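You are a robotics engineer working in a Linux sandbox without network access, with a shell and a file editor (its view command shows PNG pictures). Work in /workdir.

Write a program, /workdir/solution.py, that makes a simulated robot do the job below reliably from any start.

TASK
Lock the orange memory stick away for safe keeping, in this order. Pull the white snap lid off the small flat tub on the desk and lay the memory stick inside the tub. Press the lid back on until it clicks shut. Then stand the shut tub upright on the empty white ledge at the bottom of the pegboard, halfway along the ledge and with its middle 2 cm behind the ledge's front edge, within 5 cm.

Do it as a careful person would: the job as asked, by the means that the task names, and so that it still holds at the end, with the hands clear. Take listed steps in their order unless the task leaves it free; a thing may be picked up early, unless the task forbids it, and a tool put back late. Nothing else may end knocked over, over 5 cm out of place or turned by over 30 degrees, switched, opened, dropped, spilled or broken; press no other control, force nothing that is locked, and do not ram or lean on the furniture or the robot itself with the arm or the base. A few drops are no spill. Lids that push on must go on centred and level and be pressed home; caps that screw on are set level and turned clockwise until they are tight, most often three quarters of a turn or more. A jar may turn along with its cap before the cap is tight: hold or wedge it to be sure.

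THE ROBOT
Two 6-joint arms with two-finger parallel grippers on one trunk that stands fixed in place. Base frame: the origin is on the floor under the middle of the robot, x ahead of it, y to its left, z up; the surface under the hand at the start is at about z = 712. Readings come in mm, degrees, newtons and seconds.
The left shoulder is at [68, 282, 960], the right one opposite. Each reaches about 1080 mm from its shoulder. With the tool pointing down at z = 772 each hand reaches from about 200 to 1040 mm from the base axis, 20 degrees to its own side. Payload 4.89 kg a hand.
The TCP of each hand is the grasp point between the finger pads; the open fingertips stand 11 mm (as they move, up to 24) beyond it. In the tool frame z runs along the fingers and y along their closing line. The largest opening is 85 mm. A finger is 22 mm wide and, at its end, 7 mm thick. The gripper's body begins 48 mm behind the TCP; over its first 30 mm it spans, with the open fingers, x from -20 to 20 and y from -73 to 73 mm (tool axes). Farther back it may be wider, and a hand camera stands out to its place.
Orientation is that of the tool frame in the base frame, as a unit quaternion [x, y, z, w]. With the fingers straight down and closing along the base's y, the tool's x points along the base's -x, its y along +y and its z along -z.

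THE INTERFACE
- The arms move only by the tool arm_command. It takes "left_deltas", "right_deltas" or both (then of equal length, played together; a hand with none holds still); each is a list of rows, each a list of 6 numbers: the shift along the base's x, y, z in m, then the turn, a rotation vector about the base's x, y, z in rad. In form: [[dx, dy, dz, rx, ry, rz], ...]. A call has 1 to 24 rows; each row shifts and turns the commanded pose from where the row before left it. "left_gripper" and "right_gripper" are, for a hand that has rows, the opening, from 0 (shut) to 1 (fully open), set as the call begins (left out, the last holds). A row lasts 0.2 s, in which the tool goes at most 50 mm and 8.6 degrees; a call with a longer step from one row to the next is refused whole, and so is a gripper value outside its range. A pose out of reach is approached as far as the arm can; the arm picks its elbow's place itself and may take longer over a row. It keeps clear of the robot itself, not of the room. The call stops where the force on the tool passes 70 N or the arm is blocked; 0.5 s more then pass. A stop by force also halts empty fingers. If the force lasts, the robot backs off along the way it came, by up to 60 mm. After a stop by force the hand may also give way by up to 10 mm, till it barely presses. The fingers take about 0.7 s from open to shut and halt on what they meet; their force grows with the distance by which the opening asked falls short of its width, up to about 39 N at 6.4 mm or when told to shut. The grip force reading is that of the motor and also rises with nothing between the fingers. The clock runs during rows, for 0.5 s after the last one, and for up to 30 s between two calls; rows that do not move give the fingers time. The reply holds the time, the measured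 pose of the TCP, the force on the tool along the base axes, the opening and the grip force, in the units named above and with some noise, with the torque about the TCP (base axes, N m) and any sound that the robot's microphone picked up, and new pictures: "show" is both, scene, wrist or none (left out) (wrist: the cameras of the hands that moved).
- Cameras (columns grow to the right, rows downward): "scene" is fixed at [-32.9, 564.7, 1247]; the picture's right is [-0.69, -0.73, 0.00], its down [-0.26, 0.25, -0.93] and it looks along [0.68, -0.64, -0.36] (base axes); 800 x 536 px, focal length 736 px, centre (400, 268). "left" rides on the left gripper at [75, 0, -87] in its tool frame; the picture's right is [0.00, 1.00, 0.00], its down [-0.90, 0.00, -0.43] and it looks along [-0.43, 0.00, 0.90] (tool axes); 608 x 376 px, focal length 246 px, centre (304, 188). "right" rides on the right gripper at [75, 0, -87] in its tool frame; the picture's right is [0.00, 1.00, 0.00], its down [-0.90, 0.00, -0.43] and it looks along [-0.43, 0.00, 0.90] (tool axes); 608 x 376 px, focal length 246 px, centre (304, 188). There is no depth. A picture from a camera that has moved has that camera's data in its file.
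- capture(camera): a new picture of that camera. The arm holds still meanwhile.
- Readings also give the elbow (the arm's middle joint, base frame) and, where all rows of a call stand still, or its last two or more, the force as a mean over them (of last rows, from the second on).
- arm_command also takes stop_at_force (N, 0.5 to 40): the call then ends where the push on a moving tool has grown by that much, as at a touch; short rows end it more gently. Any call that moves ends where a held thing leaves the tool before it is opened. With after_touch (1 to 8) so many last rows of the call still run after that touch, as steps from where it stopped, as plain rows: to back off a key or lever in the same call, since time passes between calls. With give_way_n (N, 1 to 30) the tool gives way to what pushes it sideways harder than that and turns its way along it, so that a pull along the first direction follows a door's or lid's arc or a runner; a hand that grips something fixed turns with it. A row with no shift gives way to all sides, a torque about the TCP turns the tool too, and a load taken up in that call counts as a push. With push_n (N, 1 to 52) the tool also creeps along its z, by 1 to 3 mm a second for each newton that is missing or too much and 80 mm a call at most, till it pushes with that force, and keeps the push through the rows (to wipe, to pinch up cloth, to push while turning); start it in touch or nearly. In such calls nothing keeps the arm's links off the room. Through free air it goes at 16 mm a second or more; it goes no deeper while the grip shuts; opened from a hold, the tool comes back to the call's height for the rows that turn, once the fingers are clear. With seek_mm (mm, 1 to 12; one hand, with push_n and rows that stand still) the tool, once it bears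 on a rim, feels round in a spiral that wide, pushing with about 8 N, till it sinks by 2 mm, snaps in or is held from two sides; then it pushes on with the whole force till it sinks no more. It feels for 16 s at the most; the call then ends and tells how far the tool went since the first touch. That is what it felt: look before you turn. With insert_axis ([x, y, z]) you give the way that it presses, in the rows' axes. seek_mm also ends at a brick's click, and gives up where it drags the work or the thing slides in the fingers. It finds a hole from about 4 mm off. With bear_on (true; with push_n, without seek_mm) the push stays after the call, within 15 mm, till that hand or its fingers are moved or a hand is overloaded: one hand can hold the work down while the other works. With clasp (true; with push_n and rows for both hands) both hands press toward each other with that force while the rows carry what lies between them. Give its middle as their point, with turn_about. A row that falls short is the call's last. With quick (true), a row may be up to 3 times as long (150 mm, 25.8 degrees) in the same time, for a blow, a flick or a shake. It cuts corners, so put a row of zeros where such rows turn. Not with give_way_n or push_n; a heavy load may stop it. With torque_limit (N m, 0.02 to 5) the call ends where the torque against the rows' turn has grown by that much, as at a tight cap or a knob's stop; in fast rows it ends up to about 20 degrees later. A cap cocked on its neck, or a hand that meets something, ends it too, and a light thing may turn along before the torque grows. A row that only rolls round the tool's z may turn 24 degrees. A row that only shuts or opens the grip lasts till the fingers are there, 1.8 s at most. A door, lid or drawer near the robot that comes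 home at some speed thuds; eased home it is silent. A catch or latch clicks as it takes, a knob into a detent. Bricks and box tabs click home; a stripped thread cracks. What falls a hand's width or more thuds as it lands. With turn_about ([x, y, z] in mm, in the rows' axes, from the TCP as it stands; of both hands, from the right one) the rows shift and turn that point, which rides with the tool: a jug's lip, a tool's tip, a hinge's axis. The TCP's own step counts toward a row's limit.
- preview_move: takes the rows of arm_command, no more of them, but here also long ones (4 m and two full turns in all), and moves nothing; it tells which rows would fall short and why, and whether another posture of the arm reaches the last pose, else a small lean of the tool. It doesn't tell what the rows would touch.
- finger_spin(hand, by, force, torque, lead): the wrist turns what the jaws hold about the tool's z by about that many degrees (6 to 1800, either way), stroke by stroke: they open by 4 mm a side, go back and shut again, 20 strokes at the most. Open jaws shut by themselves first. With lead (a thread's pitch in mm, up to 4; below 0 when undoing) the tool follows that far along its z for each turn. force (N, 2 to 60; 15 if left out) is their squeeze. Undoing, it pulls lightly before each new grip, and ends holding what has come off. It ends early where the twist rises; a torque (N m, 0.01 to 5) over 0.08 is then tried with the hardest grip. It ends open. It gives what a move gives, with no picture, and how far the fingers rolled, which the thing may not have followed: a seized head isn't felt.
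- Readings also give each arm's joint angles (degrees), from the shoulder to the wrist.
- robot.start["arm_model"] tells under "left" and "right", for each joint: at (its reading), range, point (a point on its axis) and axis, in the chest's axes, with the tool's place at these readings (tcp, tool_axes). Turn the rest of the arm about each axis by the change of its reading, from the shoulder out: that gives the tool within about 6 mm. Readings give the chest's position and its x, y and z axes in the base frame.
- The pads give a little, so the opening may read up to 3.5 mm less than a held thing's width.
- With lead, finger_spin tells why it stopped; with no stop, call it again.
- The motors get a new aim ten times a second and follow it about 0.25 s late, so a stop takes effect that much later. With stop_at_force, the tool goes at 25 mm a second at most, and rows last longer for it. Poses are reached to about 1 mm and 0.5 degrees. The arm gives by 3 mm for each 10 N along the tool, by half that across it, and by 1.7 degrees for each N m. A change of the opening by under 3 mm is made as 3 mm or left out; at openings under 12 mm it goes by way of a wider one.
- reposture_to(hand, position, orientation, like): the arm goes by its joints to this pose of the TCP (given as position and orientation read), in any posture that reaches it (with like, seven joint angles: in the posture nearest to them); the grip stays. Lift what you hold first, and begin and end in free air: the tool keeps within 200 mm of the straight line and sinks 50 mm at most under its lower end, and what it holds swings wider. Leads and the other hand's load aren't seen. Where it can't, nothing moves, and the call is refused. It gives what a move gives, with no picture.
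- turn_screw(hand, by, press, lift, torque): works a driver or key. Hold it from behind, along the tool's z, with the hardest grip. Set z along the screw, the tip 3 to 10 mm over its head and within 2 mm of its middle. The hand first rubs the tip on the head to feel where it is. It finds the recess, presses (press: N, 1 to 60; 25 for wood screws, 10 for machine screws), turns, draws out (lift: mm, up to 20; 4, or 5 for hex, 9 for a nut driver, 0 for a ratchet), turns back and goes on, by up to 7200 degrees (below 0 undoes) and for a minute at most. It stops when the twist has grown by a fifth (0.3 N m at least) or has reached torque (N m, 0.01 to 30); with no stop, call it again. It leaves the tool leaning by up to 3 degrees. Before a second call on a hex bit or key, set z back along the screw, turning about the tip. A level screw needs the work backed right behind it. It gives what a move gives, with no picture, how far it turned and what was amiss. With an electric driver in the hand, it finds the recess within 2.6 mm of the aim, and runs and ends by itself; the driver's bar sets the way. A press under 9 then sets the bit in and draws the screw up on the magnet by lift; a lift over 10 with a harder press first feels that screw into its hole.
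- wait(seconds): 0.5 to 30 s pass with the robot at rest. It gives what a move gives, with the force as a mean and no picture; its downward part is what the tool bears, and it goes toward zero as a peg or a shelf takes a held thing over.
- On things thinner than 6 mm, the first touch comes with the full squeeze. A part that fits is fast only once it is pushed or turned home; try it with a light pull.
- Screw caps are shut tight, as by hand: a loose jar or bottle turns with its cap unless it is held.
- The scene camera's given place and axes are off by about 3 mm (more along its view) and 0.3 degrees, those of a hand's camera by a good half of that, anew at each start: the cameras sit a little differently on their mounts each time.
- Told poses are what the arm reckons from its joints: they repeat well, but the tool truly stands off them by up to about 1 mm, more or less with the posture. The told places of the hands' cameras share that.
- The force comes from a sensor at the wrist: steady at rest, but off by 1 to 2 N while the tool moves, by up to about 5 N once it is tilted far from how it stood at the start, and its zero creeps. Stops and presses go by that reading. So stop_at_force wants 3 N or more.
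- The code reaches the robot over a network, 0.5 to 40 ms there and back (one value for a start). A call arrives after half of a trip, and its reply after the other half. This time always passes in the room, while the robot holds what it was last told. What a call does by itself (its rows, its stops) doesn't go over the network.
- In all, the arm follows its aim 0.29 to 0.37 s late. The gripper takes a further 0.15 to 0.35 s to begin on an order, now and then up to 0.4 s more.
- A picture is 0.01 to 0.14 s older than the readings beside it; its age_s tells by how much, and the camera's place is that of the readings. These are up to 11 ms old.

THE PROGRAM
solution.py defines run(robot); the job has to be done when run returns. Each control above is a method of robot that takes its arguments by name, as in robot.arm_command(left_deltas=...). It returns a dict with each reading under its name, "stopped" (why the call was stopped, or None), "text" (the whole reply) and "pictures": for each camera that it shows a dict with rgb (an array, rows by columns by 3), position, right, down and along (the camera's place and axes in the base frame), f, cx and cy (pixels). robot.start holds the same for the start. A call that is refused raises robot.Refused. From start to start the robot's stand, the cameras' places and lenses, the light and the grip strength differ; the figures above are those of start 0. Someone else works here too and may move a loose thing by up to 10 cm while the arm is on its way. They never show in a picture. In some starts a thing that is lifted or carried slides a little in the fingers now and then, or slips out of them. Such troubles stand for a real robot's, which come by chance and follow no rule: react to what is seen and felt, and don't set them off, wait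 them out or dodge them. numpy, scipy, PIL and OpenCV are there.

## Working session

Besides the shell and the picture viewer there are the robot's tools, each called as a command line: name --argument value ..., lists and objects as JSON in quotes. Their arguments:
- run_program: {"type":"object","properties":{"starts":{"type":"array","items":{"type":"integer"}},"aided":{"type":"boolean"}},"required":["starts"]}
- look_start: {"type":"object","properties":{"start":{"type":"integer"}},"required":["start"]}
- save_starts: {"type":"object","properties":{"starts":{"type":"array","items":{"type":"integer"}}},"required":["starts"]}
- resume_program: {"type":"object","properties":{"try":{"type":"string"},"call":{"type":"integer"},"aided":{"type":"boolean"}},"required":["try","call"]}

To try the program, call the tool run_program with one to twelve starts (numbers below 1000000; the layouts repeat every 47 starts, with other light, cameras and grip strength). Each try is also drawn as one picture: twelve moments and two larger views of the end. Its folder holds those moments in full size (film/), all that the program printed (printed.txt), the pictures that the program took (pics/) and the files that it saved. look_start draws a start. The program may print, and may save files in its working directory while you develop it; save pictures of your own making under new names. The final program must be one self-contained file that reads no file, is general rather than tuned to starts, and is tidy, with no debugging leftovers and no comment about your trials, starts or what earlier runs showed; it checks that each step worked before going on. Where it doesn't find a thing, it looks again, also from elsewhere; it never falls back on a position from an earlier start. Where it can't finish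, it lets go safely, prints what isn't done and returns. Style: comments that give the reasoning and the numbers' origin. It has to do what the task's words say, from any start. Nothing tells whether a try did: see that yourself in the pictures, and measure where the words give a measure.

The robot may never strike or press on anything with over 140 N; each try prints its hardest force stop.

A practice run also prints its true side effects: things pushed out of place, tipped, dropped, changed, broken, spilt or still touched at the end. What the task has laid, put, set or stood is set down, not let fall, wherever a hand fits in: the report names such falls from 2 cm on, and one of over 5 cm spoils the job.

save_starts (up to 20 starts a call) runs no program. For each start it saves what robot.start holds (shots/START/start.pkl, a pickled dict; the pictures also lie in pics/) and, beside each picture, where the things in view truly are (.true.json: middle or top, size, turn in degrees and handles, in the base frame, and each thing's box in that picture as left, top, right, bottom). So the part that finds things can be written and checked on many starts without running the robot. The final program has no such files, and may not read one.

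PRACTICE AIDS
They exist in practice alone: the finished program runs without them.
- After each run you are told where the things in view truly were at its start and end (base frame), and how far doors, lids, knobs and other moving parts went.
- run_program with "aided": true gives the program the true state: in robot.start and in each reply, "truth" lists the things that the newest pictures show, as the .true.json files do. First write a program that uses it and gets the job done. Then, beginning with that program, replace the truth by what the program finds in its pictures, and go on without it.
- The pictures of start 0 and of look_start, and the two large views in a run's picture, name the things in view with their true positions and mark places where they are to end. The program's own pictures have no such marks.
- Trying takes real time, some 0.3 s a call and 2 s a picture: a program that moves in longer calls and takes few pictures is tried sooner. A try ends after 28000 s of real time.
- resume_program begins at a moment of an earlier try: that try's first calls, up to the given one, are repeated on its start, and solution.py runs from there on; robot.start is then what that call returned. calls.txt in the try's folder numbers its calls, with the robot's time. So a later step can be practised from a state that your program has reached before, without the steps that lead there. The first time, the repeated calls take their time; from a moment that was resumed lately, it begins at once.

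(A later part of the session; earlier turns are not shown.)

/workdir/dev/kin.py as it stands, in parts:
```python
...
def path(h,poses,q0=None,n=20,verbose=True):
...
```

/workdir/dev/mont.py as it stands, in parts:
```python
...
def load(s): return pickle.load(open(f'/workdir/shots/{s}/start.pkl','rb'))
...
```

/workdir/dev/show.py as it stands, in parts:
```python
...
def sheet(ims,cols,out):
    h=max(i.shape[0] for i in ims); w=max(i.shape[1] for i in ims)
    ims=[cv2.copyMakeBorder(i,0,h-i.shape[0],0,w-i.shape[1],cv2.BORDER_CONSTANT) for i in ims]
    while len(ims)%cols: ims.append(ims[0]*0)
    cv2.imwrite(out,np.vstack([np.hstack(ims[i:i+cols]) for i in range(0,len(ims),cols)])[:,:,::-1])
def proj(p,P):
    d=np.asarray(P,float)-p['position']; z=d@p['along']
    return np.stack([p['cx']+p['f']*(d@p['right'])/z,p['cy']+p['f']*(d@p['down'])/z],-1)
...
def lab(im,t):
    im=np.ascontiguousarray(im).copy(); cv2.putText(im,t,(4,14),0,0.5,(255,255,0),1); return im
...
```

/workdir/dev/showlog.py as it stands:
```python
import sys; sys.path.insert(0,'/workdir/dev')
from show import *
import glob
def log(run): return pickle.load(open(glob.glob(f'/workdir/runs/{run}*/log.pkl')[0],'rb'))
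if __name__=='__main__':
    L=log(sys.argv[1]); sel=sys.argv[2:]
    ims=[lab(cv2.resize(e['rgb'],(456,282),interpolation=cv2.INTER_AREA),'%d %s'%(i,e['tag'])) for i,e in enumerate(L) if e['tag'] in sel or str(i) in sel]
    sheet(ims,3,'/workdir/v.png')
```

resume_program --try "012_start3" --call 66 --aided true

```text
start 3: the program ran to its end; ended at 82 s after 11 calls; force stops 0; side effects: none; picture: runs/014_start3/film.png
truly, at the start (base frame, mm): flat clear tub middle [550.0, 100.0, 724.0], turned -90.0 degrees; memory stick middle [480.0, -78.0, 716.0], turned 0.0 degrees; big pegboard ledge top [923.0, 153.0, 916.0], turned -90.0 degrees; felt pen middle [914.0, 410.0, 1254.0], turned 61.0 degrees
truly, at the end (base frame, mm): flat clear tub middle [551.0, 90.0, 724.0], turned -90.0 degrees; memory stick middle [551.0, 90.0, 720.0], turned 0.0 degrees; big pegboard ledge top [923.0, 153.0, 916.0], turned -90.0 degrees; flat tub lid middle [665.0, 142.0, 718.0], turned -90.0 degrees; spotted washi tape middle [420.0, 300.0, 719.0], turned -90.0 degrees
in         t76.3 r [551.4  90.3 742.3] w 18.0 tub [551, 90, 724] -90/0 stick [551, 90, 721] 0/90 lid [665, 142, 718] -90/0
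[0.2 0.3 0.1] 0.1
open28     t77.5 r [551.4  90.3 742.2] w 22.1 tub [551, 90, 724] -90/0 stick [551, 90, 720] 0/90 lid [665, 142, 718] -90/0
[ 0.4  0.2 -0.8]
up0        t78.6 r [551.4  90.2 750.9] w 22.1 tub [551, 90, 724] -90/0 stick [551, 90, 720] 0/90 lid [665, 142, 718] -90/0
[ 0.1  0.3 -0.4]
up1        t79.7 r [551.2  90.3 758.1] w 22.1 tub [551, 90, 724] -90/0 stick [551, 90, 720] 0/90 lid [665, 142, 718] -90/0
[-0.3  0.1 -0.5]
up2        t80.7 r [551.1  90.2 766.6] w 22.1 tub [551, 90, 724] -90/0 stick [551, 90, 720] 0/90 lid [665, 142, 718] -90/0
[ 0.2  0.6 -0.7]
up3        t81.8 r [550.9  90.  774. ] w 22.1 tub [551, 90, 724] -90/0 stick [551, 90, 720] 0/90 lid [665, 142, 718] -90/0
```

```bash
cd /workdir; python3 dev/showlog.py 012_start4 wall survey over shut pre popped lidlaid open stick stickpre lid lidup tubview above shut2 carryup carryhi final
```

```text
(no output)
```

View /workdir/v.png

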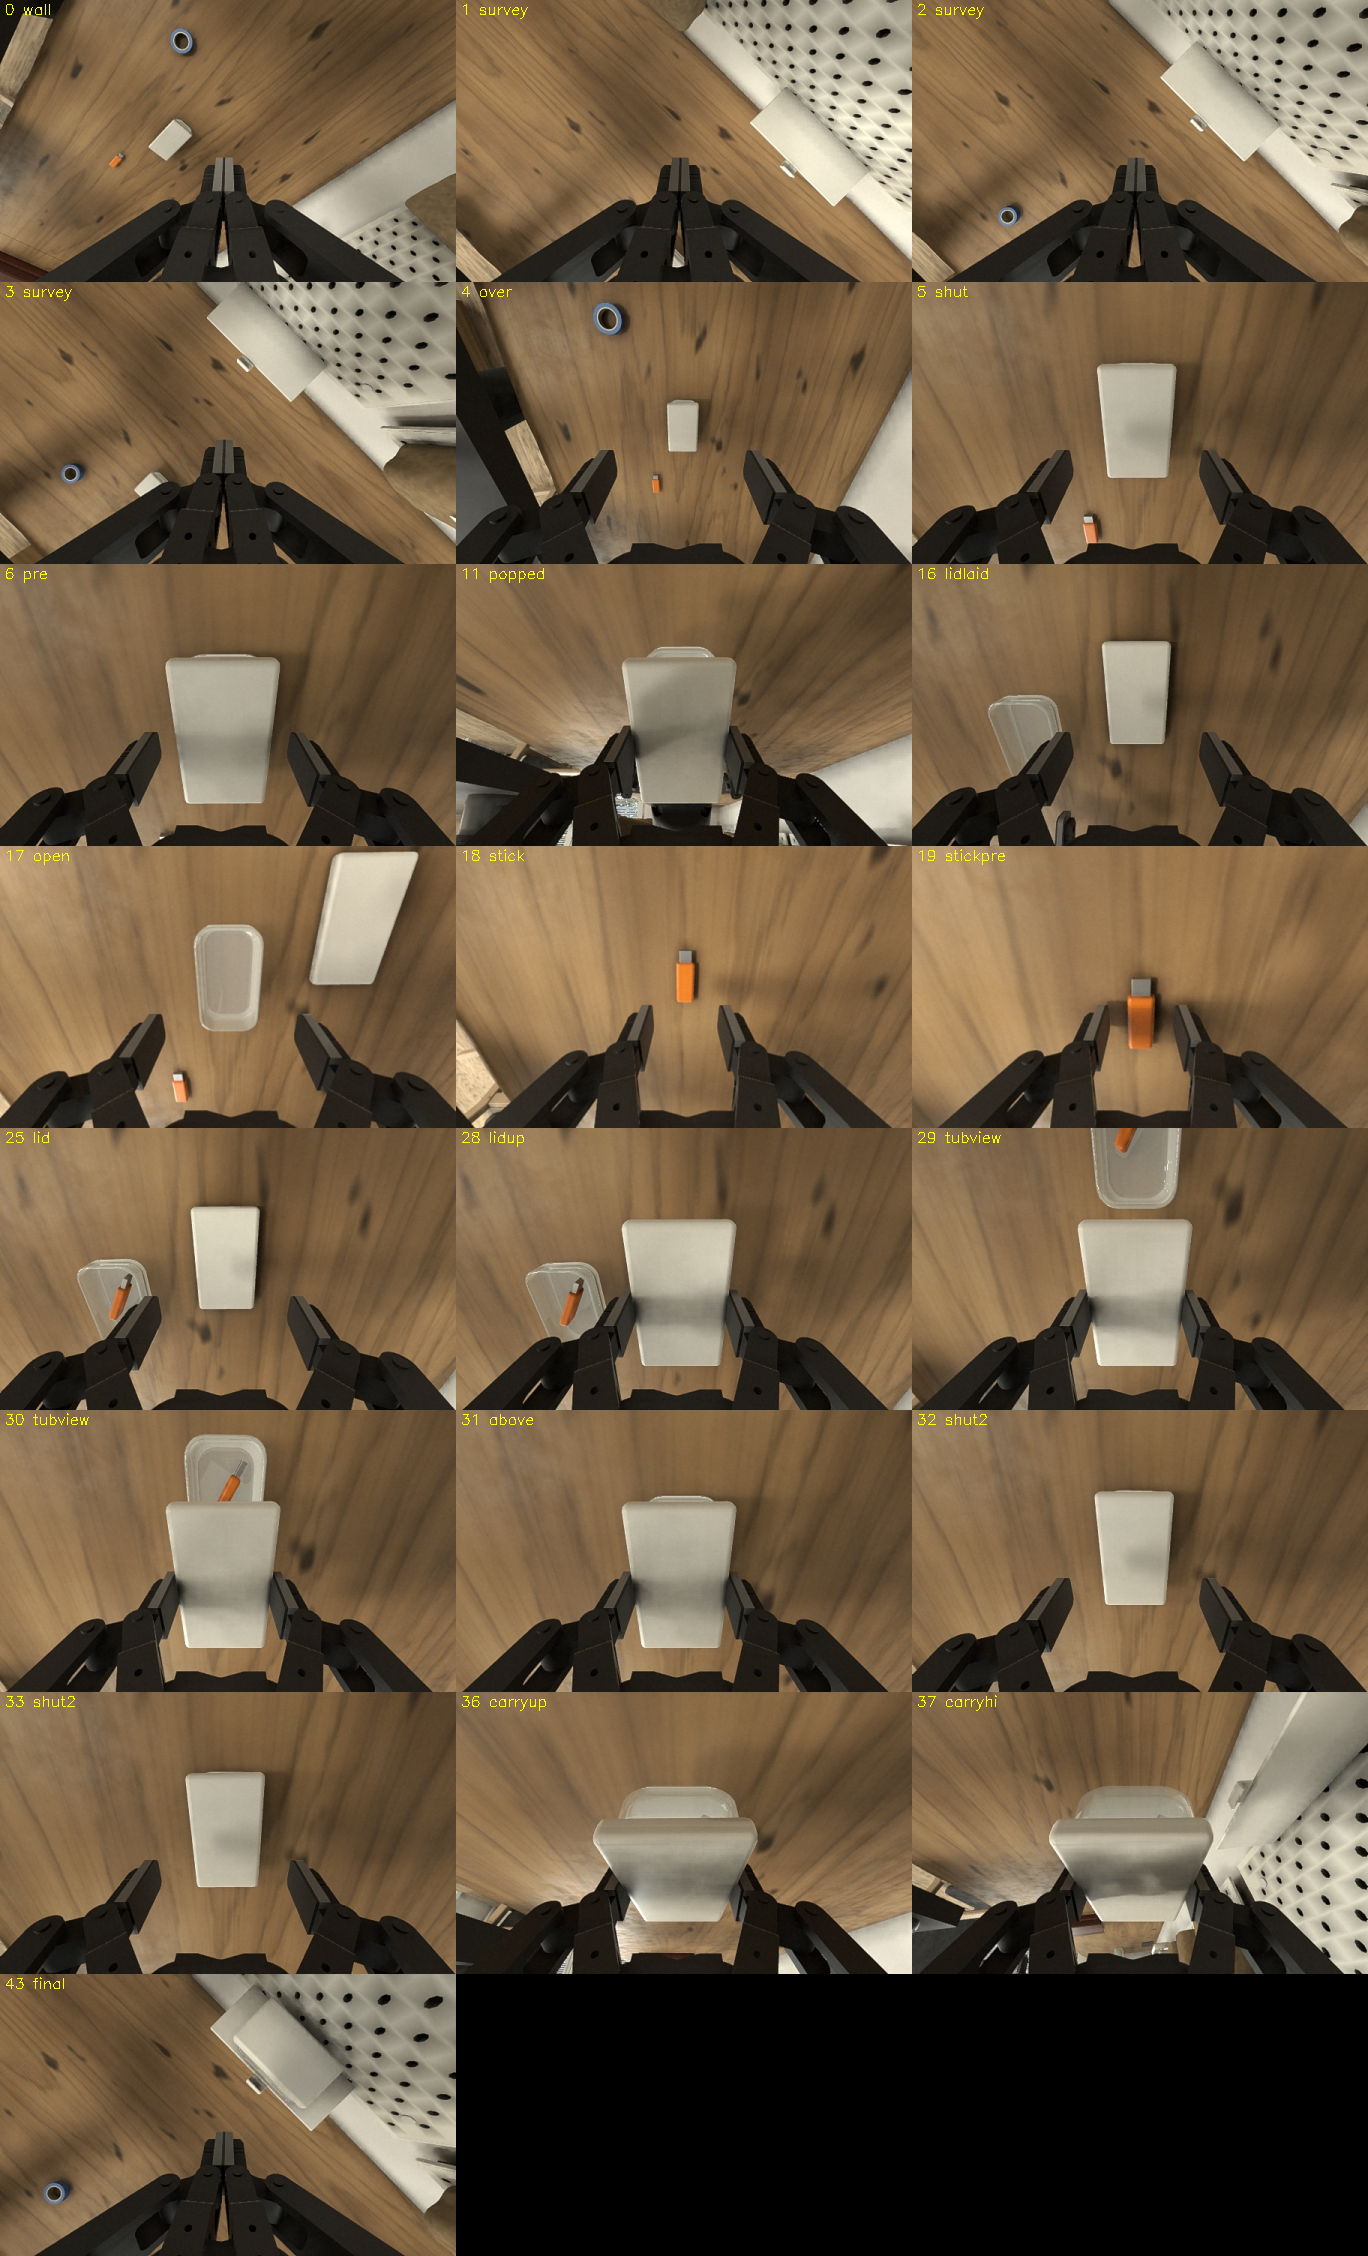

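```bash
cd /workdir; python3 - <<'E'
import sys; sys.path.insert(0,'dev')
from showlog import *
np.set_printoptions(suppress=True,precision=2,linewidth=200)
runs=['010_start1']+['012_start%d/'%s for s in (2,3,4,8,16,17,19,22,28,41)]
def L_(r): return pickle.load(open('/workdir/runs/%s/log.pkl'%r,'rb'))
print(L_(runs[2])[5]['truth']['tub'])
for r in runs:
    L=L_(r); out=[]
    for e in L:
        if e['tag'] in ('gripped','tilted','popped','lidcarry','lidup','tubview','above','carrygrip','carryup','carryhi') and 'lid' in e['truth']:
            d=(np.array(e['truth']['lid']['centre'])-e['pos'])@e['rot']; out.append('%s %d,%d/%d'%(e['tag'][:7],d[0],d[2],e['truth']['lid']['tilt']))
    print(r,' | '.join(out))
print()
for r in runs:
    L=L_(r)
    for tag,n,z in (('shut','lid',750),('open','tub',716),('stick','stick',721)):
        es=[e for e in L if e['tag']==tag]
        if not es: continue
        e=es[-1]; im=cv2.GaussianBlur(e['rgb'].astype(np.float32),(0,0),1.0)
        c=np.array(e['truth'][n]['centre']); c[2]=z; u,v=proj(e,c).astype(int)
        desk=np.median(im[:200].reshape(-1,3),0); o=np.median(im[v-5:v+5,u-5:u+5].reshape(-1,3),0)
        g=np.median(im[330:360,130:150].reshape(-1,3),0)
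        print(r,tag,desk.round(),o.round(),'dlogBR %.2f'%(np.log(o[2]/o[0])-np.log(desk[2]/desk[0])),'dlogGR %.2f'%(np.log(o[1]/o[0])-np.log(desk[1]/desk[0])),'B ratio %.2f'%(o[2]/desk[2]),g.round())
E
```

```text
{'name': 'flat clear tub', 'centre': [550.0, 100.0, 724.0], 'size': [107.0, 60.0, 24.0], 'yaw': -90.0, 'tilt': 0, 'foot_top_z': [712.0, 736.0]}
010_start1 gripped 0,14/0 | tilted 0,14/35 | popped 0,14/35 | lidcarr 1,13/24 | lidup 0,14/0 | tubview 0,13/1 | tubview 0,13/1 | above 0,13/0 | carrygr 0,-1/0 | carryup 0,-2/0 | carryhi 0,-2/7
012_start2/ gripped 0,14/0 | tilted 0,14/32 | popped 0,13/32 | lidcarr 0,14/0 | lidup 0,14/0 | tubview 43,78/0 | tubview 18,78/0 | above -21,54/0 | tubview 87,78/0 | tubview 17,79/0 | above -22,54/0 | tubview 88,79/0 | tubview 18,78/0 | above -21,53/0 | carrygr -10,36/0 | carryup 2,62/0 | carryhi 24,263/0
012_start3/ gripped 0,15/0 | tilted 0,14/32 | popped 1,18/32 | lidcarr 2,19/0 | lidup 0,14/0 | tubview 0,14/1 | tubview 0,13/0 | above 0,13/0 | carrygr -1,-1/0 | carryup -1,-2/0 | carryhi -1,-1/7
012_start4/ gripped 0,14/0 | tilted 0,14/32 | popped 0,14/32 | lidcarr 0,14/0 | lidup 0,15/0 | tubview 1,15/0 | tubview 1,14/0 | above 1,14/0 | carrygr -1,-1/0 | carryup -1,-1/0 | carryhi -1,-1/7
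012_start8/ gripped 0,14/0 | tilted 0,14/32 | popped 0,14/32 | lidcarr 0,14/0 | lidup 0,14/0 | tubview 0,14/0 | tubview 0,14/1 | above 0,14/1 | carrygr 0,-1/0 | carryup 0,-1/0 | carryhi 0,-2/8
012_start16/ gripped 0,14/0 | tilted 0,13/32 | popped 0,13/32 | lidcarr 0,13/0 | lidup 1,13/0 | tubview 0,14/0 | tubview 1,14/0 | above 1,18/0 | carrygr 0,-2/0 | carryup 0,-2/0 | carryhi 0,-1/7
012_start17/ gripped 0,15/0 | tilted 0,14/32 | popped 0,14/32 | lidcarr 0,15/0 | lidup 0,67/0 | tubview 160,79/0 | tubview 89,78/0 | above 50,54/0 | tubview 159,78/0 | tubview 90,79/0 | above 49,52/0 | tubview 159,79/0 | tubview 91,79/0 | above 49,53/0 | carrygr 55,0/0 | carryup 71,36/0 | carryhi 97,238/0
012_start19/ gripped 0,15/0 | tilted 0,14/32 | popped 0,14/32 | lidcarr 0,19/0 | lidup 0,14/0 | tubview 0,14/0 | tubview 0,15/1 | above 0,14/0 | carrygr -1,-1/0 | carryup -1,-1/0 | carryhi -1,-1/7
012_start22/ gripped 0,14/0 | tilted 0,13/32 | popped -1,14/32 | lidcarr 0,14/0 | lidup 0,14/0 | tubview 0,13/0 | tubview 0,14/0 | above 0,14/0 | carrygr 0,-1/0 | carryup -1,-1/0 | carryhi 0,-2/7
012_start28/ gripped 0,14/0 | tilted 0,14/32 | popped 0,13/32 | lidcarr 0,14/0 | lidup 0,14/0 | tubview 0,14/1 | tubview 0,14/1 | above 0,14/0 | carrygr 0,-1/0 | carryup 7,14/27 | carryhi 8,15/28
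012_start41/ gripped 0,14/0 | tilted 0,14/32 | popped 0,15/32 | lidcarr 0,14/0 | lidup 0,15/0 | tubview 0,15/1 | tubview 0,15/0 | above 0,14/1 | carrygr 0,-2/0 | carryup 0,-3/0 | carryhi 10,15/33

010_start1 shut [112.  91.  65.] [168. 171. 164.] dlogBR 0.52 dlogGR 0.22 B ratio 2.51 [33. 31. 29.]
010_start1 open [139. 115.  84.] [156. 154. 148.] dlogBR 0.44 dlogGR 0.17 B ratio 1.76 [37. 37. 35.]
010_start1 stick [156. 129.  95.] [241. 140.  53.] dlogBR -1.01 dlogGR -0.35 B ratio 0.56 [25. 25. 23.]
012_start2/ shut [136. 116.  88.] [176. 181. 177.] dlogBR 0.44 dlogGR 0.19 B ratio 2.00 [37. 36. 33.]
012_start2/ open [136. 117.  87.] [142. 139. 127.] dlogBR 0.35 dlogGR 0.14 B ratio 1.47 [33. 32. 27.]
012_start2/ stick [134. 112.  81.] [212. 120.  43.] dlogBR -1.08 dlogGR -0.39 B ratio 0.54 [23. 23. 20.]
012_start3/ shut [143. 117.  85.] [198. 198. 189.] dlogBR 0.48 dlogGR 0.20 B ratio 2.23 [39. 37. 33.]
012_start3/ open [167. 138. 104.] [184. 173. 159.] dlogBR 0.33 dlogGR 0.13 B ratio 1.53 [45. 42. 38.]
012_start3/ stick [154. 125.  90.] [240. 138.  52.] dlogBR -0.99 dlogGR -0.34 B ratio 0.58 [25. 23. 19.]
012_start4/ shut [123.  96.  64.] [158. 153. 137.] dlogBR 0.51 dlogGR 0.22 B ratio 2.14 [30. 26. 21.]
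012_start4/ open [153. 121.  83.] [165. 152. 131.] dlogBR 0.38 dlogGR 0.15 B ratio 1.57 [41. 36. 29.]
012_start4/ stick [156. 121.  79.] [243. 134.  44.] dlogBR -1.05 dlogGR -0.34 B ratio 0.55 [27. 23. 19.]
012_start8/ shut [141. 109.  79.] [187. 177. 168.] dlogBR 0.48 dlogGR 0.20 B ratio 2.13 [37. 32. 28.]
012_start8/ open [159. 132. 102.] [165. 158. 152.] dlogBR 0.36 dlogGR 0.14 B ratio 1.49 [39. 36. 33.]
012_start8/ stick [150. 123.  92.] [229. 132.  51.] dlogBR -1.01 dlogGR -0.35 B ratio 0.56 [26. 24. 23.]
012_start16/ shut [117.  87.  59.] [171. 156. 139.] dlogBR 0.48 dlogGR 0.20 B ratio 2.36 [38. 32. 26.]
012_start16/ open [141. 102.  69.] [160. 136. 116.] dlogBR 0.39 dlogGR 0.16 B ratio 1.68 [46. 37. 31.]
012_start16/ stick [136.  96.  63.] [222. 109.  32.] dlogBR -1.16 dlogGR -0.36 B ratio 0.51 [31. 25. 20.]
012_start17/ shut [110.  88.  65.] [147. 145. 140.] dlogBR 0.48 dlogGR 0.20 B ratio 2.16 [25. 23. 20.]
012_start17/ open [158. 133. 104.] [160. 154. 148.] dlogBR 0.34 dlogGR 0.14 B ratio 1.42 [40. 37. 35.]
012_start17/ stick [145. 119.  90.] [223. 125.  51.] dlogBR -1.00 dlogGR -0.37 B ratio 0.56 [25. 24. 22.]
012_start19/ shut [174. 129.  89.] [254. 235. 209.] dlogBR 0.48 dlogGR 0.22 B ratio 2.36 [54. 45. 38.]
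012_start19/ open [191. 151. 109.] [209. 190. 173.] dlogBR 0.37 dlogGR 0.14 B ratio 1.59 [63. 55. 49.]
012_start19/ stick [180. 141.  98.] [255. 158.  73.] dlogBR -0.63 dlogGR -0.23 B ratio 0.75 [37. 32. 28.]
012_start22/ shut [141. 114.  80.] [195. 189. 173.] dlogBR 0.45 dlogGR 0.19 B ratio 2.17 [47. 43. 38.]
012_start22/ open [156. 140. 105.] [175. 179. 165.] dlogBR 0.34 dlogGR 0.13 B ratio 1.58 [55. 57. 52.]
012_start22/ stick [149. 131.  94.] [223. 143.  57.] dlogBR -0.90 dlogGR -0.32 B ratio 0.61 [35. 37. 34.]
012_start28/ shut [166. 139. 103.] [186. 185. 176.] dlogBR 0.43 dlogGR 0.18 B ratio 1.72 [42. 39. 35.]
012_start28/ open [201. 170. 135.] [201. 189. 179.] dlogBR 0.28 dlogGR 0.11 B ratio 1.33 [50. 45. 40.]
012_start28/ stick [164. 133.  98.] [243. 144.  59.] dlogBR -0.89 dlogGR -0.31 B ratio 0.61 [28. 26. 24.]
012_start41/ shut [179. 136.  89.] [252. 229. 196.] dlogBR 0.45 dlogGR 0.18 B ratio 2.20 [57. 48. 38.]
012_start41/ open [202. 155. 106.] [225. 197. 170.] dlogBR 0.36 dlogGR 0.13 B ratio 1.60 [65. 55. 45.]
012_start41/ stick [193. 145.  96.] [255. 164.  67.] dlogBR -0.64 dlogGR -0.16 B ratio 0.70 [43. 36. 29.]
```

```bash
cd /workdir; cat > dev/vis.py <<'E'
import math
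import cv2
import numpy as np
from scipy.optimize import least_squares
from scipy.spatial.transform import Rotation
DESK=712.
def turn(axis,deg): return Rotation.from_euler(axis,deg,degrees=True).as_matrix()
def ring(length,width,radius,z):
    a=np.radians(np.linspace(0,90,6))
    q=np.c_[length/2-radius+radius*np.cos(a),width/2-radius+radius*np.sin(a),np.full(6,z)]
    return np.vstack([q*[i,j,1] for i in (1,-1) for j in (1,-1)])
def block(length,width,height,radius):
    return np.vstack([ring(length-2*i*radius,width-2*i*radius,radius*(1-i),s*(height/2-radius*k))
                      for i,k in ((0,1),(0.3,0.3),(1,0)) for s in (1,-1)])
def tip(width): return np.interp(width,[18,62,85],[24.5,18.5,11])
class View:
    def __init__(s,pic,pos,rot,width,hide=None):
        s.origin=np.array(pic['position'],float); s.axes=np.array([pic['right'],pic['down'],pic['along']],float)
        s.f=pic['f']; s.centre=np.array([pic['cx'],pic['cy']])-0.5
        s.rgb=pic['rgb']
        rgb=cv2.GaussianBlur(np.asarray(pic['rgb'],np.float32),(0,0),0.8)+4
        light=rgb.mean(2); tone=np.log(rgb[...,2]/rgb[...,0])
        lit=light>0.45*np.percentile(light,70)
        tone-=np.percentile(tone[lit],25)
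        wood=lit&(abs(tone)<0.08)
        tone-=np.median(tone[wood]); light/=np.median(light[wood])
        hidden=((light<0.5)&(tone>0.12)).astype(np.uint8)
        pads=np.zeros_like(hidden)
        for side in (1,-1):
            pad=np.array([[x,side*(width/2+y),tip(width)-z] for x in (-11,11) for y in (0,8) for z in (0,38)])
            cv2.fillConvexPoly(pads,s.outline(pos+pad@rot.T).round().astype(np.int32),1)
        if hide is not None: cv2.fillConvexPoly(pads,s.outline(hide).round().astype(np.int32),1)
        s.hidden=(hidden|cv2.dilate(pads,np.ones((9,9),np.uint8)))>0
        s.tone,s.light=tone,light
    def project(s,P):
        q=(P-s.origin)@s.axes.T
        return s.centre+s.f*q[...,:2]/np.maximum(q[...,2:],1)
    def ground(s,px,z):
        ray=np.c_[(px-s.centre)/s.f,np.ones(len(px))]@s.axes
        return s.origin+ray*((z-s.origin[2])/np.minimum(ray[:,2],-0.05))[:,None]
    def outline(s,P):
        return cv2.convexHull(s.project(P).astype(np.float32))[:,0].astype(float)
    def outside(s,px,parts):
        best=np.inf
        for P in parts:
            q=s.project(P); q=q[cv2.convexHull(q.astype(np.float32),returnPoints=False)[:,0]]
            e=np.roll(q,-1,0)-q; n=np.c_[e[:,1],-e[:,0]]/(np.hypot(*e.T)[:,None]+1e-9)
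            best=np.minimum(best,(px@n.T-(q*n).sum(1)).max(1))
        return best
    def blobs(s,mask,least=40):
        mask=cv2.morphologyEx((mask&~s.hidden).astype(np.uint8),cv2.MORPH_OPEN,np.ones((3,3),np.uint8))
        blind=cv2.dilate(s.hidden.astype(np.uint8),np.ones((7,7),np.uint8))
        blind[:2]=blind[-2:]=1; blind[:,:2]=blind[:,-2:]=1
        out=[]
        for c in cv2.findContours(mask,cv2.RETR_EXTERNAL,cv2.CHAIN_APPROX_NONE)[0]:
            if cv2.contourArea(c)>least:
                c=c[:,0]; out.append((c.astype(float),blind[c[:,1],c[:,0]]==0))
        return out
    def pale(s): return s.blobs((s.tone>0.2)&(s.tone<0.8))
    def orange(s): return s.blobs(s.tone<-0.35,15)
E
cat > dev/data.py <<'E'
import sys,pickle; sys.path.insert(0,'/workdir/dev')
import numpy as np; np.set_printoptions(suppress=True,precision=2,linewidth=200)
from show import sheet,lab
RUNS=['010_start1']+['012_start%d'%s for s in (2,3,4,8,16,17,19,22,28,41)]
def LG(r): return pickle.load(open('/workdir/runs/%s/log.pkl'%r,'rb'))
E
python3 - <<'E'
import sys; sys.path.insert(0,'dev')
from data import *; from vis import *
ims=[]
for r,tags in (('012_start28',('over','open','lidup','tubview')),('012_start19',('wall','open','carryhi','filled')),('012_start2',('over','lidlaid','stickgrip','survey'))):
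    L=LG(r)
    for t in tags:
        e=[x for x in L if x['tag']==t][-1]; v=View(e,e['pos'],e['rot'],e['width'])
        im=e['rgb'].copy(); im[v.hidden]=(im[v.hidden]*0.5+[0,0,90]).astype(np.uint8)
        for c,ok in v.pale()+v.orange():
            c=c.astype(int); im[c[ok,1],c[ok,0]]=(0,255,0); im[c[~ok,1],c[~ok,0]]=(255,0,0)
        ims.append(lab(im,r+t))
sheet(ims,3,'v.png')
E
```

```text
(no output)
```

View /workdir/v.png

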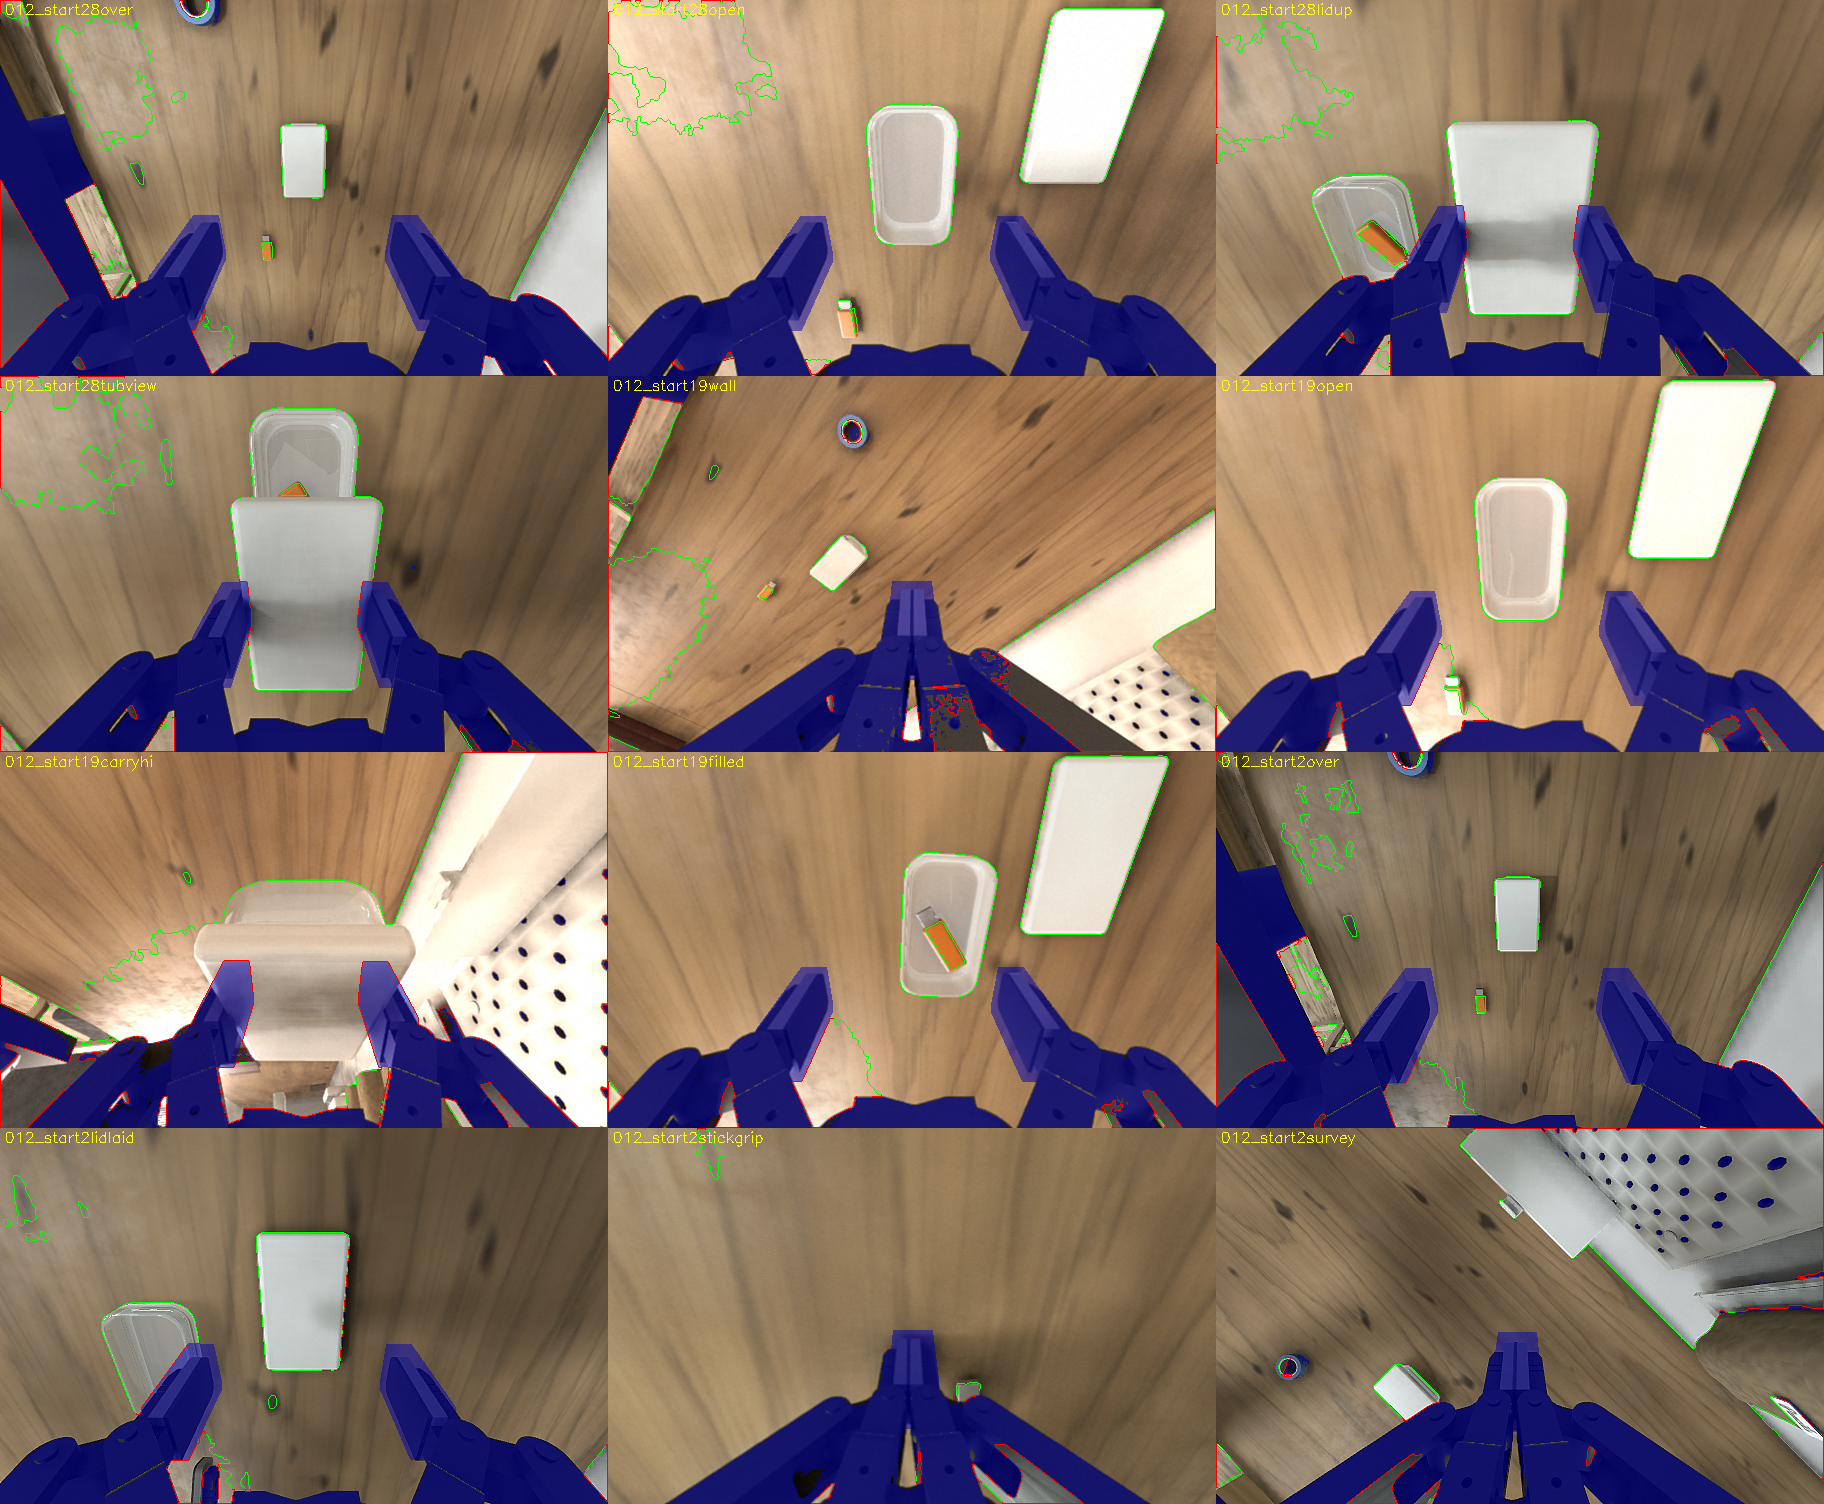

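```bash
cd /workdir; cat > dev/shape.py <<'E'
from data import *; from vis import *
def near(v,P,blobs):
    u=v.project(P[None])[0]
    b=[(cv2.pointPolygonTest(c.astype(np.float32),tuple(u),True),i) for i,(c,ok) in enumerate(blobs)]
    if not b: return None
    d,i=max(b); return blobs[i][0][blobs[i][1]] if d>0 else None
def collect(L,tags,n):
    out=[]
    for e in L:
        if e['tag'] in tags and n in e['truth'] and e['cam']!='scene':
            t=e['truth'][n]; v=View(e,e['pos'],e['rot'],e['width']); c=np.array(t['centre'])
            px=near(v,c,v.orange() if n=='stick' else v.pale())
            if px is not None and len(px)>40: out.append((v,px[::2],c,t['yaw'],e['tag']))
    return out
def run(tags,n,model,p0):
    for r in RUNS:
        D=collect(LG(r),tags,n)
        if not D: continue
        def res(p):
            return np.concatenate([v.outside(px,[P@turn('z',a+p[2]).T+c+[p[0],p[1],0] for P in model(p[3:])]) for v,px,c,a,_ in D])
        s=least_squares(res,[0,0,0]+p0,loss='cauchy',f_scale=1,x_scale=1,diff_step=None)
        print(r,len(D),s.x,'med %.2f'%np.median(abs(s.fun)),'inl %.2f'%np.mean(abs(s.fun)<1.5))
print('tub'); run(('open',),'tub',lambda p:[np.vstack([ring(p[0],p[1],p[2],12),ring(p[3],p[4],p[5],-12)])],[107,60,18,100,55,15])
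print('lid'); run(('lid',),'lid',lambda p:[block(p[0],p[1],13,p[2])],[111,62,3])
print('lid'); run(('lidup',),'lid',lambda p:[block(p[0],p[1],13,p[2])],[111,62,3])
print('stick'); run(('stick',),'stick',lambda p:[block(p[1],p[0],9,p[2])],[45,18,2])
E
python3 dev/shape.py; python3 -c "
import pickle; m=pickle.load(open('shots/0/start.pkl','rb'))['arm_model']; print(m['left']['range'],m['left']['at'])"
```

```text
tub
010_start1 1 [ -0.5    1.16  -0.31 109.21  60.27  18.27 100.    55.    15.  ] med 0.28 inl 0.99
012_start2 1 [ -2.6   -0.05  -0.05 109.18  60.2   18.31 100.    55.    15.  ] med 0.31 inl 0.99
012_start3 1 [ -1.11   2.25   0.56 106.67  58.71  17.4  100.    55.    15.  ] med 0.32 inl 1.00
012_start4 1 [  0.66   0.75  -0.22 108.97  60.33  17.89 100.    55.    15.  ] med 0.27 inl 0.99
012_start8 1 [  2.67   2.84   0.47 109.28  60.3   17.82 100.    55.    15.  ] med 0.27 inl 1.00
012_start16 1 [ -1.67   2.64   0.19 107.12  58.84  17.29 100.    55.    15.  ] med 0.26 inl 0.98
012_start17 1 [ -0.42   1.19   0.27 107.96  59.42  17.93 100.    55.    15.  ] med 0.32 inl 0.99
012_start19 1 [  0.28   2.48  -0.07 109.14  60.44  18.   100.    55.    15.  ] med 0.29 inl 0.99
012_start22 1 [  1.73   2.26   0.14 110.02  60.81  18.31 100.    55.    15.  ] med 0.28 inl 0.99
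012_start28 1 [  0.44   2.07   0.06 108.46  59.65  18.2  100.    55.    15.  ] med 0.27 inl 1.00
012_start41 1 [ -1.47  -0.5    0.03 110.54  60.65  18.13 100.    55.    15.  ] med 0.23 inl 0.99
lid
010_start1 1 [  1.13  -0.76  -0.2  110.85  62.3    4.38] med 0.11 inl 1.00
012_start2 1 [ -1.24  -4.43   0.15 115.11  64.58   5.67] med 0.19 inl 1.00
012_start3 1 [  0.84  -2.19  -0.79 113.89  64.11   4.65] med 0.23 inl 1.00
012_start4 1 [ -1.36   0.2    0.16 112.22  63.41   5.01] med 0.16 inl 1.00
012_start8 1 [ -0.45  -0.7    0.03 113.22  64.2    4.91] med 0.12 inl 1.00
012_start16 1 [ -0.06  -1.49   0.08 113.82  64.58   6.35] med 0.21 inl 1.00
012_start17 1 [ -1.36  -4.69  -0.14 114.51  64.68   6.36] med 0.20 inl 1.00
012_start19 1 [ -0.93  -1.88   0.01 114.91  64.52   6.33] med 0.19 inl 1.00
012_start22 1 [  0.14  -0.13  -0.05 113.61  64.54   5.4 ] med 0.12 inl 1.00
012_start28 1 [  0.19  -0.43   0.05 111.24  63.     5.1 ] med 0.20 inl 1.00
012_start41 1 [ -0.02   0.12   0.24 112.34  63.34   4.87] med 0.24 inl 1.00
lid
010_start1 1 [  0.88  -0.21   0.09 110.56  61.74   5.16] med 0.16 inl 0.92
012_start2 1 [ -1.47  -4.23   0.05 115.3   64.56   5.06] med 0.22 inl 1.00
012_start3 1 [  0.75  -2.81  -0.53 114.98  64.34   4.44] med 0.25 inl 0.88
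012_start4 1 [ -2.49   0.12  -0.03 111.23  62.46   3.74] med 0.14 inl 1.00
012_start8 1 [ -0.63  -0.61   0.01 112.67  63.6    4.53] med 0.19 inl 0.99
012_start16 1 [ -0.1   -1.44  -0.02 111.35  62.76   5.2 ] med 0.21 inl 1.00
012_start17 1 [ -0.81  -4.27  -0.23 113.97  64.71   6.42] med 0.06 inl 1.00
012_start19 1 [ -1.04  -0.87   0.46 113.04  63.36   5.32] med 0.09 inl 0.92
012_start22 1 [ -0.23   0.15   0.3  112.99  63.64   5.3 ] med 0.31 inl 1.00
012_start28 1 [  0.16   0.17   0.   109.18  61.46   4.44] med 0.09 inl 1.00
012_start41 1 [  0.66   0.08   0.06 110.9   62.4    4.54] med 0.36 inl 0.89
stick
010_start1 1 [-0.24 -5.87 -0.19 40.34 19.3   1.15] med 0.32 inl 0.93
012_start2 1 [-3.01 -8.54 -1.08 43.21 19.18  3.71] med 0.19 inl 1.00
012_start3 1 [ 0.32 -6.12  1.35 39.81 18.51  1.74] med 0.42 inl 0.90
012_start4 1 [ 1.53 -6.39 -1.71 43.79 18.65  3.72] med 0.29 inl 0.97
012_start8 1 [ 3.47 -4.77  0.87 42.17 18.24  3.03] med 0.39 inl 0.96
012_start16 1 [-1.13 -5.49 -0.13 42.09 19.59  3.09] med 0.28 inl 0.97
012_start17 1 [-0.2  -6.75 -0.65 43.15 19.56  4.27] med 0.23 inl 0.97
012_start19 1 [ 2.85 -4.53 -0.96 39.89 16.33  2.07] med 0.30 inl 0.96
012_start22 1 [ 2.31 -5.31 -0.88 41.88 17.94  2.77] med 0.19 inl 1.00
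012_start28 1 [ 0.4  -4.85 -1.81 39.62 18.06  0.  ] med 0.36 inl 0.94
012_start41 1 [ 0.59 -6.67 -1.24 39.67 15.79  1.62] med 0.27 inl 0.87
[[-170.0, 170.0], [-95.0, 112.0], [0.0, 0.0], [2.0, 164.0], [-66.0, 273.0], [-170.0, 170.0], [-175.0, 175.0]] [-3.36, -12.3, 0.0, 97.63, 85.35, 89.98, -3.34]
```

```bash
cd /workdir; cat > /tmp/k.py <<'E'
import sys; sys.path.insert(0,'/workdir/dev')
from kin import *
from vis import turn
def aim(h,tilt=0.): return turn('z',h)@np.diag([1.,-1,-1])@turn('y',tilt)
for p in ([550,50,760],[480,-280,740],[650,250,760],[400,0,760]):
    for h in (45,315):
        path('left',[(p,aim(180)),(p,aim(h))])
B=turn('y',-7)
for y in (53,153):
    path('left',[([550,50,760],aim(180)),([550,50,740],aim(270,25)),([760,y,800],B@aim(270,25)),([760,y,990],B@aim(270,25)),([898,y,990],B@aim(270,25)),([898,y,950],B@aim(270,25)),([840,y,960],turn('y',-20)@aim(270))])
E
python3 /tmp/k.py; cd dev; python3 - <<'E'
import re
src=open('shape.py').read().split("print('tub')")[0]
exec(src)
for r in RUNS[2:]:
    D=collect(LG(r),('lid','lidlaid'),'tub')
    if not D: continue
    def res(p):
        return np.concatenate([v.outside(px,[np.vstack([ring(107.5,59.5,18,12),ring(p[3],p[3]-48,p[4],-12)])@turn('z',a+p[2]).T+c+[p[0],p[1],0]]) for v,px,c,a,_ in D])
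    s=least_squares(res,[0,0,0,105,16],loss='cauchy'); print(r,len(D),s.x,np.median(abs(s.fun)))
E
```

```text
left [550  50 760] q [ 24  36   0 104 140  90  24] err 0.0 q5 range 90 90 w1 [ 512.  207. 1002.] w2 [ 459.   91. 1002.]
left [550  50 760] q [  24   36    0  104  140   90 -111] err 0.0 q5 range 90 90 w1 [ 512.  207. 1002.] w2 [ 459.   91. 1002.]
left [550  50 760] q [ 24  36   0 104 140  90  24] err 0.0 q5 range 90 90 w1 [ 512.  207. 1002.] w2 [ 459.   91. 1002.]
left [550  50 760] q [ 24  36   0 104 140  90 159] err 0.0 q5 range 90 90 w1 [ 511.  207. 1002.] w2 [ 459.   91. 1002.]
left [ 480 -280  740] q [ 50  59   0  61 120  90  50] err 0.0 q5 range 90 90 w1 [ 512. -121.  982.] w2 [ 415. -204.  982.]
left [ 480 -280  740] q [ 50  59   0  61 120  90 -85] err 0.0 q5 range 90 90 w1 [ 512. -122.  982.] w2 [ 415. -204.  982.]
left [ 480 -280  740] q [ 50  59   0  61 120  90  50] err 0.0 q5 range 90 90 w1 [ 512. -121.  982.] w2 [ 415. -204.  982.]
left [ 480 -280  740] q [ 50  59   0  61 120  90 185] err 0.0 q5 range 90 90 w1 [ 512. -122.  982.] w2 [ 415. -204.  982.]
left [650 250 760] q [  3  36   0 104 140  90   3] err 0.0 q5 range 90 90 w1 [ 558.  383. 1002.] w2 [ 550.  256. 1002.]
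left [650 250 760] q [   3   36    0  104  140   90 -132] err 0.0 q5 range 90 90 w1 [ 558.  383. 1002.] w2 [ 550.  256. 1002.]
left [650 250 760] q [  3  36   0 104 140  90   3] err 0.0 q5 range 90 90 w1 [ 558.  383. 1002.] w2 [ 550.  256. 1002.]
left [650 250 760] q [  3  36   0 104 140  90 138] err 0.0 q5 range 90 90 w1 [ 558.  383. 1002.] w2 [ 550.  256. 1002.]
left [400   0 760] q [ 37  29   0 117 147  90  37] err 0.0 q5 range 90 90 w1 [ 396.  162. 1002.] w2 [ 320.   60. 1002.]
left [400   0 760] q [ 37  29   0 117 147  90 -98] err 0.0 q5 range 90 90 w1 [ 396.  161. 1002.] w2 [ 320.   60. 1002.]
left [400   0 760] q [ 37  29   0 117 147  90  37] err 0.0 q5 range 90 90 w1 [ 396.  162. 1002.] w2 [ 320.   60. 1002.]
left [400   0 760] q [ 37  29   0 117 147  90 172] err 0.0 q5 range 90 90 w1 [ 396.  162. 1002.] w2 [ 320.   60. 1002.]
left [550  50 760] q [ 24  36   0 104 140  90  24] err 0.0 q5 range 90 90 w1 [ 512.  207. 1002.] w2 [ 459.   91. 1002.]
left [550  50 740] q [ 15  38   0 114 159  66 106] err 0.0 q5 range 66 89 w1 [486. 300. 948.] w2 [454. 178. 948.]
left [760  53 800] q [ 11  47   0  83 142  67 102] err 0.0 q5 range 66 67 w1 [661. 298. 997.] w2 [637. 174. 997.]
left [760  53 990] q [ 11  34   0  74 120  67 102] err 0.0 q5 range 67 67 w1 [ 661.  298. 1187.] w2 [ 637.  174. 1187.]
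left [898  53 990] q [  9  56   0  35 102  66 100] err 0.0 q5 range 66 67 w1 [ 794.  296. 1189.] w2 [ 774.  171. 1189.]
left [898  53 950] q [  9  57   0  40 108  66 100] err 0.0 q5 range 66 66 w1 [ 794.  296. 1149.] w2 [ 774.  171. 1149.]
left [840  53 960] q [ 18  46   0  60 124  96 107] err 0.0 q5 range 68 96 w1 [ 706.  203. 1155.] w2 [ 667.   82. 1155.]
left [550  50 760] q [ 24  36   0 104 140  90  24] err 0.0 q5 range 90 90 w1 [ 512.  207. 1002.] w2 [ 459.   91. 1002.]
left [550  50 740] q [ 15  38   0 114 159  66 106] err 0.0 q5 range 66 89 w1 [486. 300. 948.] w2 [454. 178. 948.]
left [760 153 800] q [  3  43   0  89 141  65  93] err 0.0 q5 range 65 66 w1 [ 640.  387. 1003.] w2 [ 634.  260. 1003.]
left [760 153 990] q [  3  30   0  80 118  65  93] err 0.0 q5 range 65 65 w1 [ 640.  387. 1193.] w2 [ 634.  260. 1193.]
left [898 153 990] q [  2  50   0  45 103  65  92] err 0.0 q5 range 65 65 w1 [ 777.  386. 1194.] w2 [ 772.  259. 1194.]
left [898 153 950] q [  2  51   0  49 108  65  92] err 0.0 q5 range 65 65 w1 [ 777.  386. 1154.] w2 [ 772.  259. 1154.]
left [840 153 960] q [ 11  40   0  70 130  94 100] err 0.0 q5 range 67 94 w1 [ 688.  295. 1154.] w2 [ 665.  170. 1154.]
012_start3 2 [ -1.26  -0.4   -0.28 101.93  12.9 ] 0.5344166235660808
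012_start4 2 [ -1.84   1.39  -0.42 101.59  14.4 ] 0.48614104728921603
012_start8 2 [ -0.38   0.66  -0.05 101.63  12.32] 0.4823185932120566
012_start16 1 [  0.94   0.39  -0.38 100.94  14.34] 0.3285783268383753
012_start17 2 [ -0.91  -2.47  -0.24 101.84  14.25] 0.3310562533867625
012_start19 1 [ -0.92   0.09  -0.39 102.36  15.14] 0.3748579419596254
012_start22 2 [  0.33   1.6   -0.35 103.18  16.07] 0.3861230701354543
012_start28 1 [  1.89   0.48   0.02 100.48  14.78] 0.37079132056159736
012_start41 1 [  1.67   1.39  -0.08 101.11  14.88] 0.4170083729236662
```

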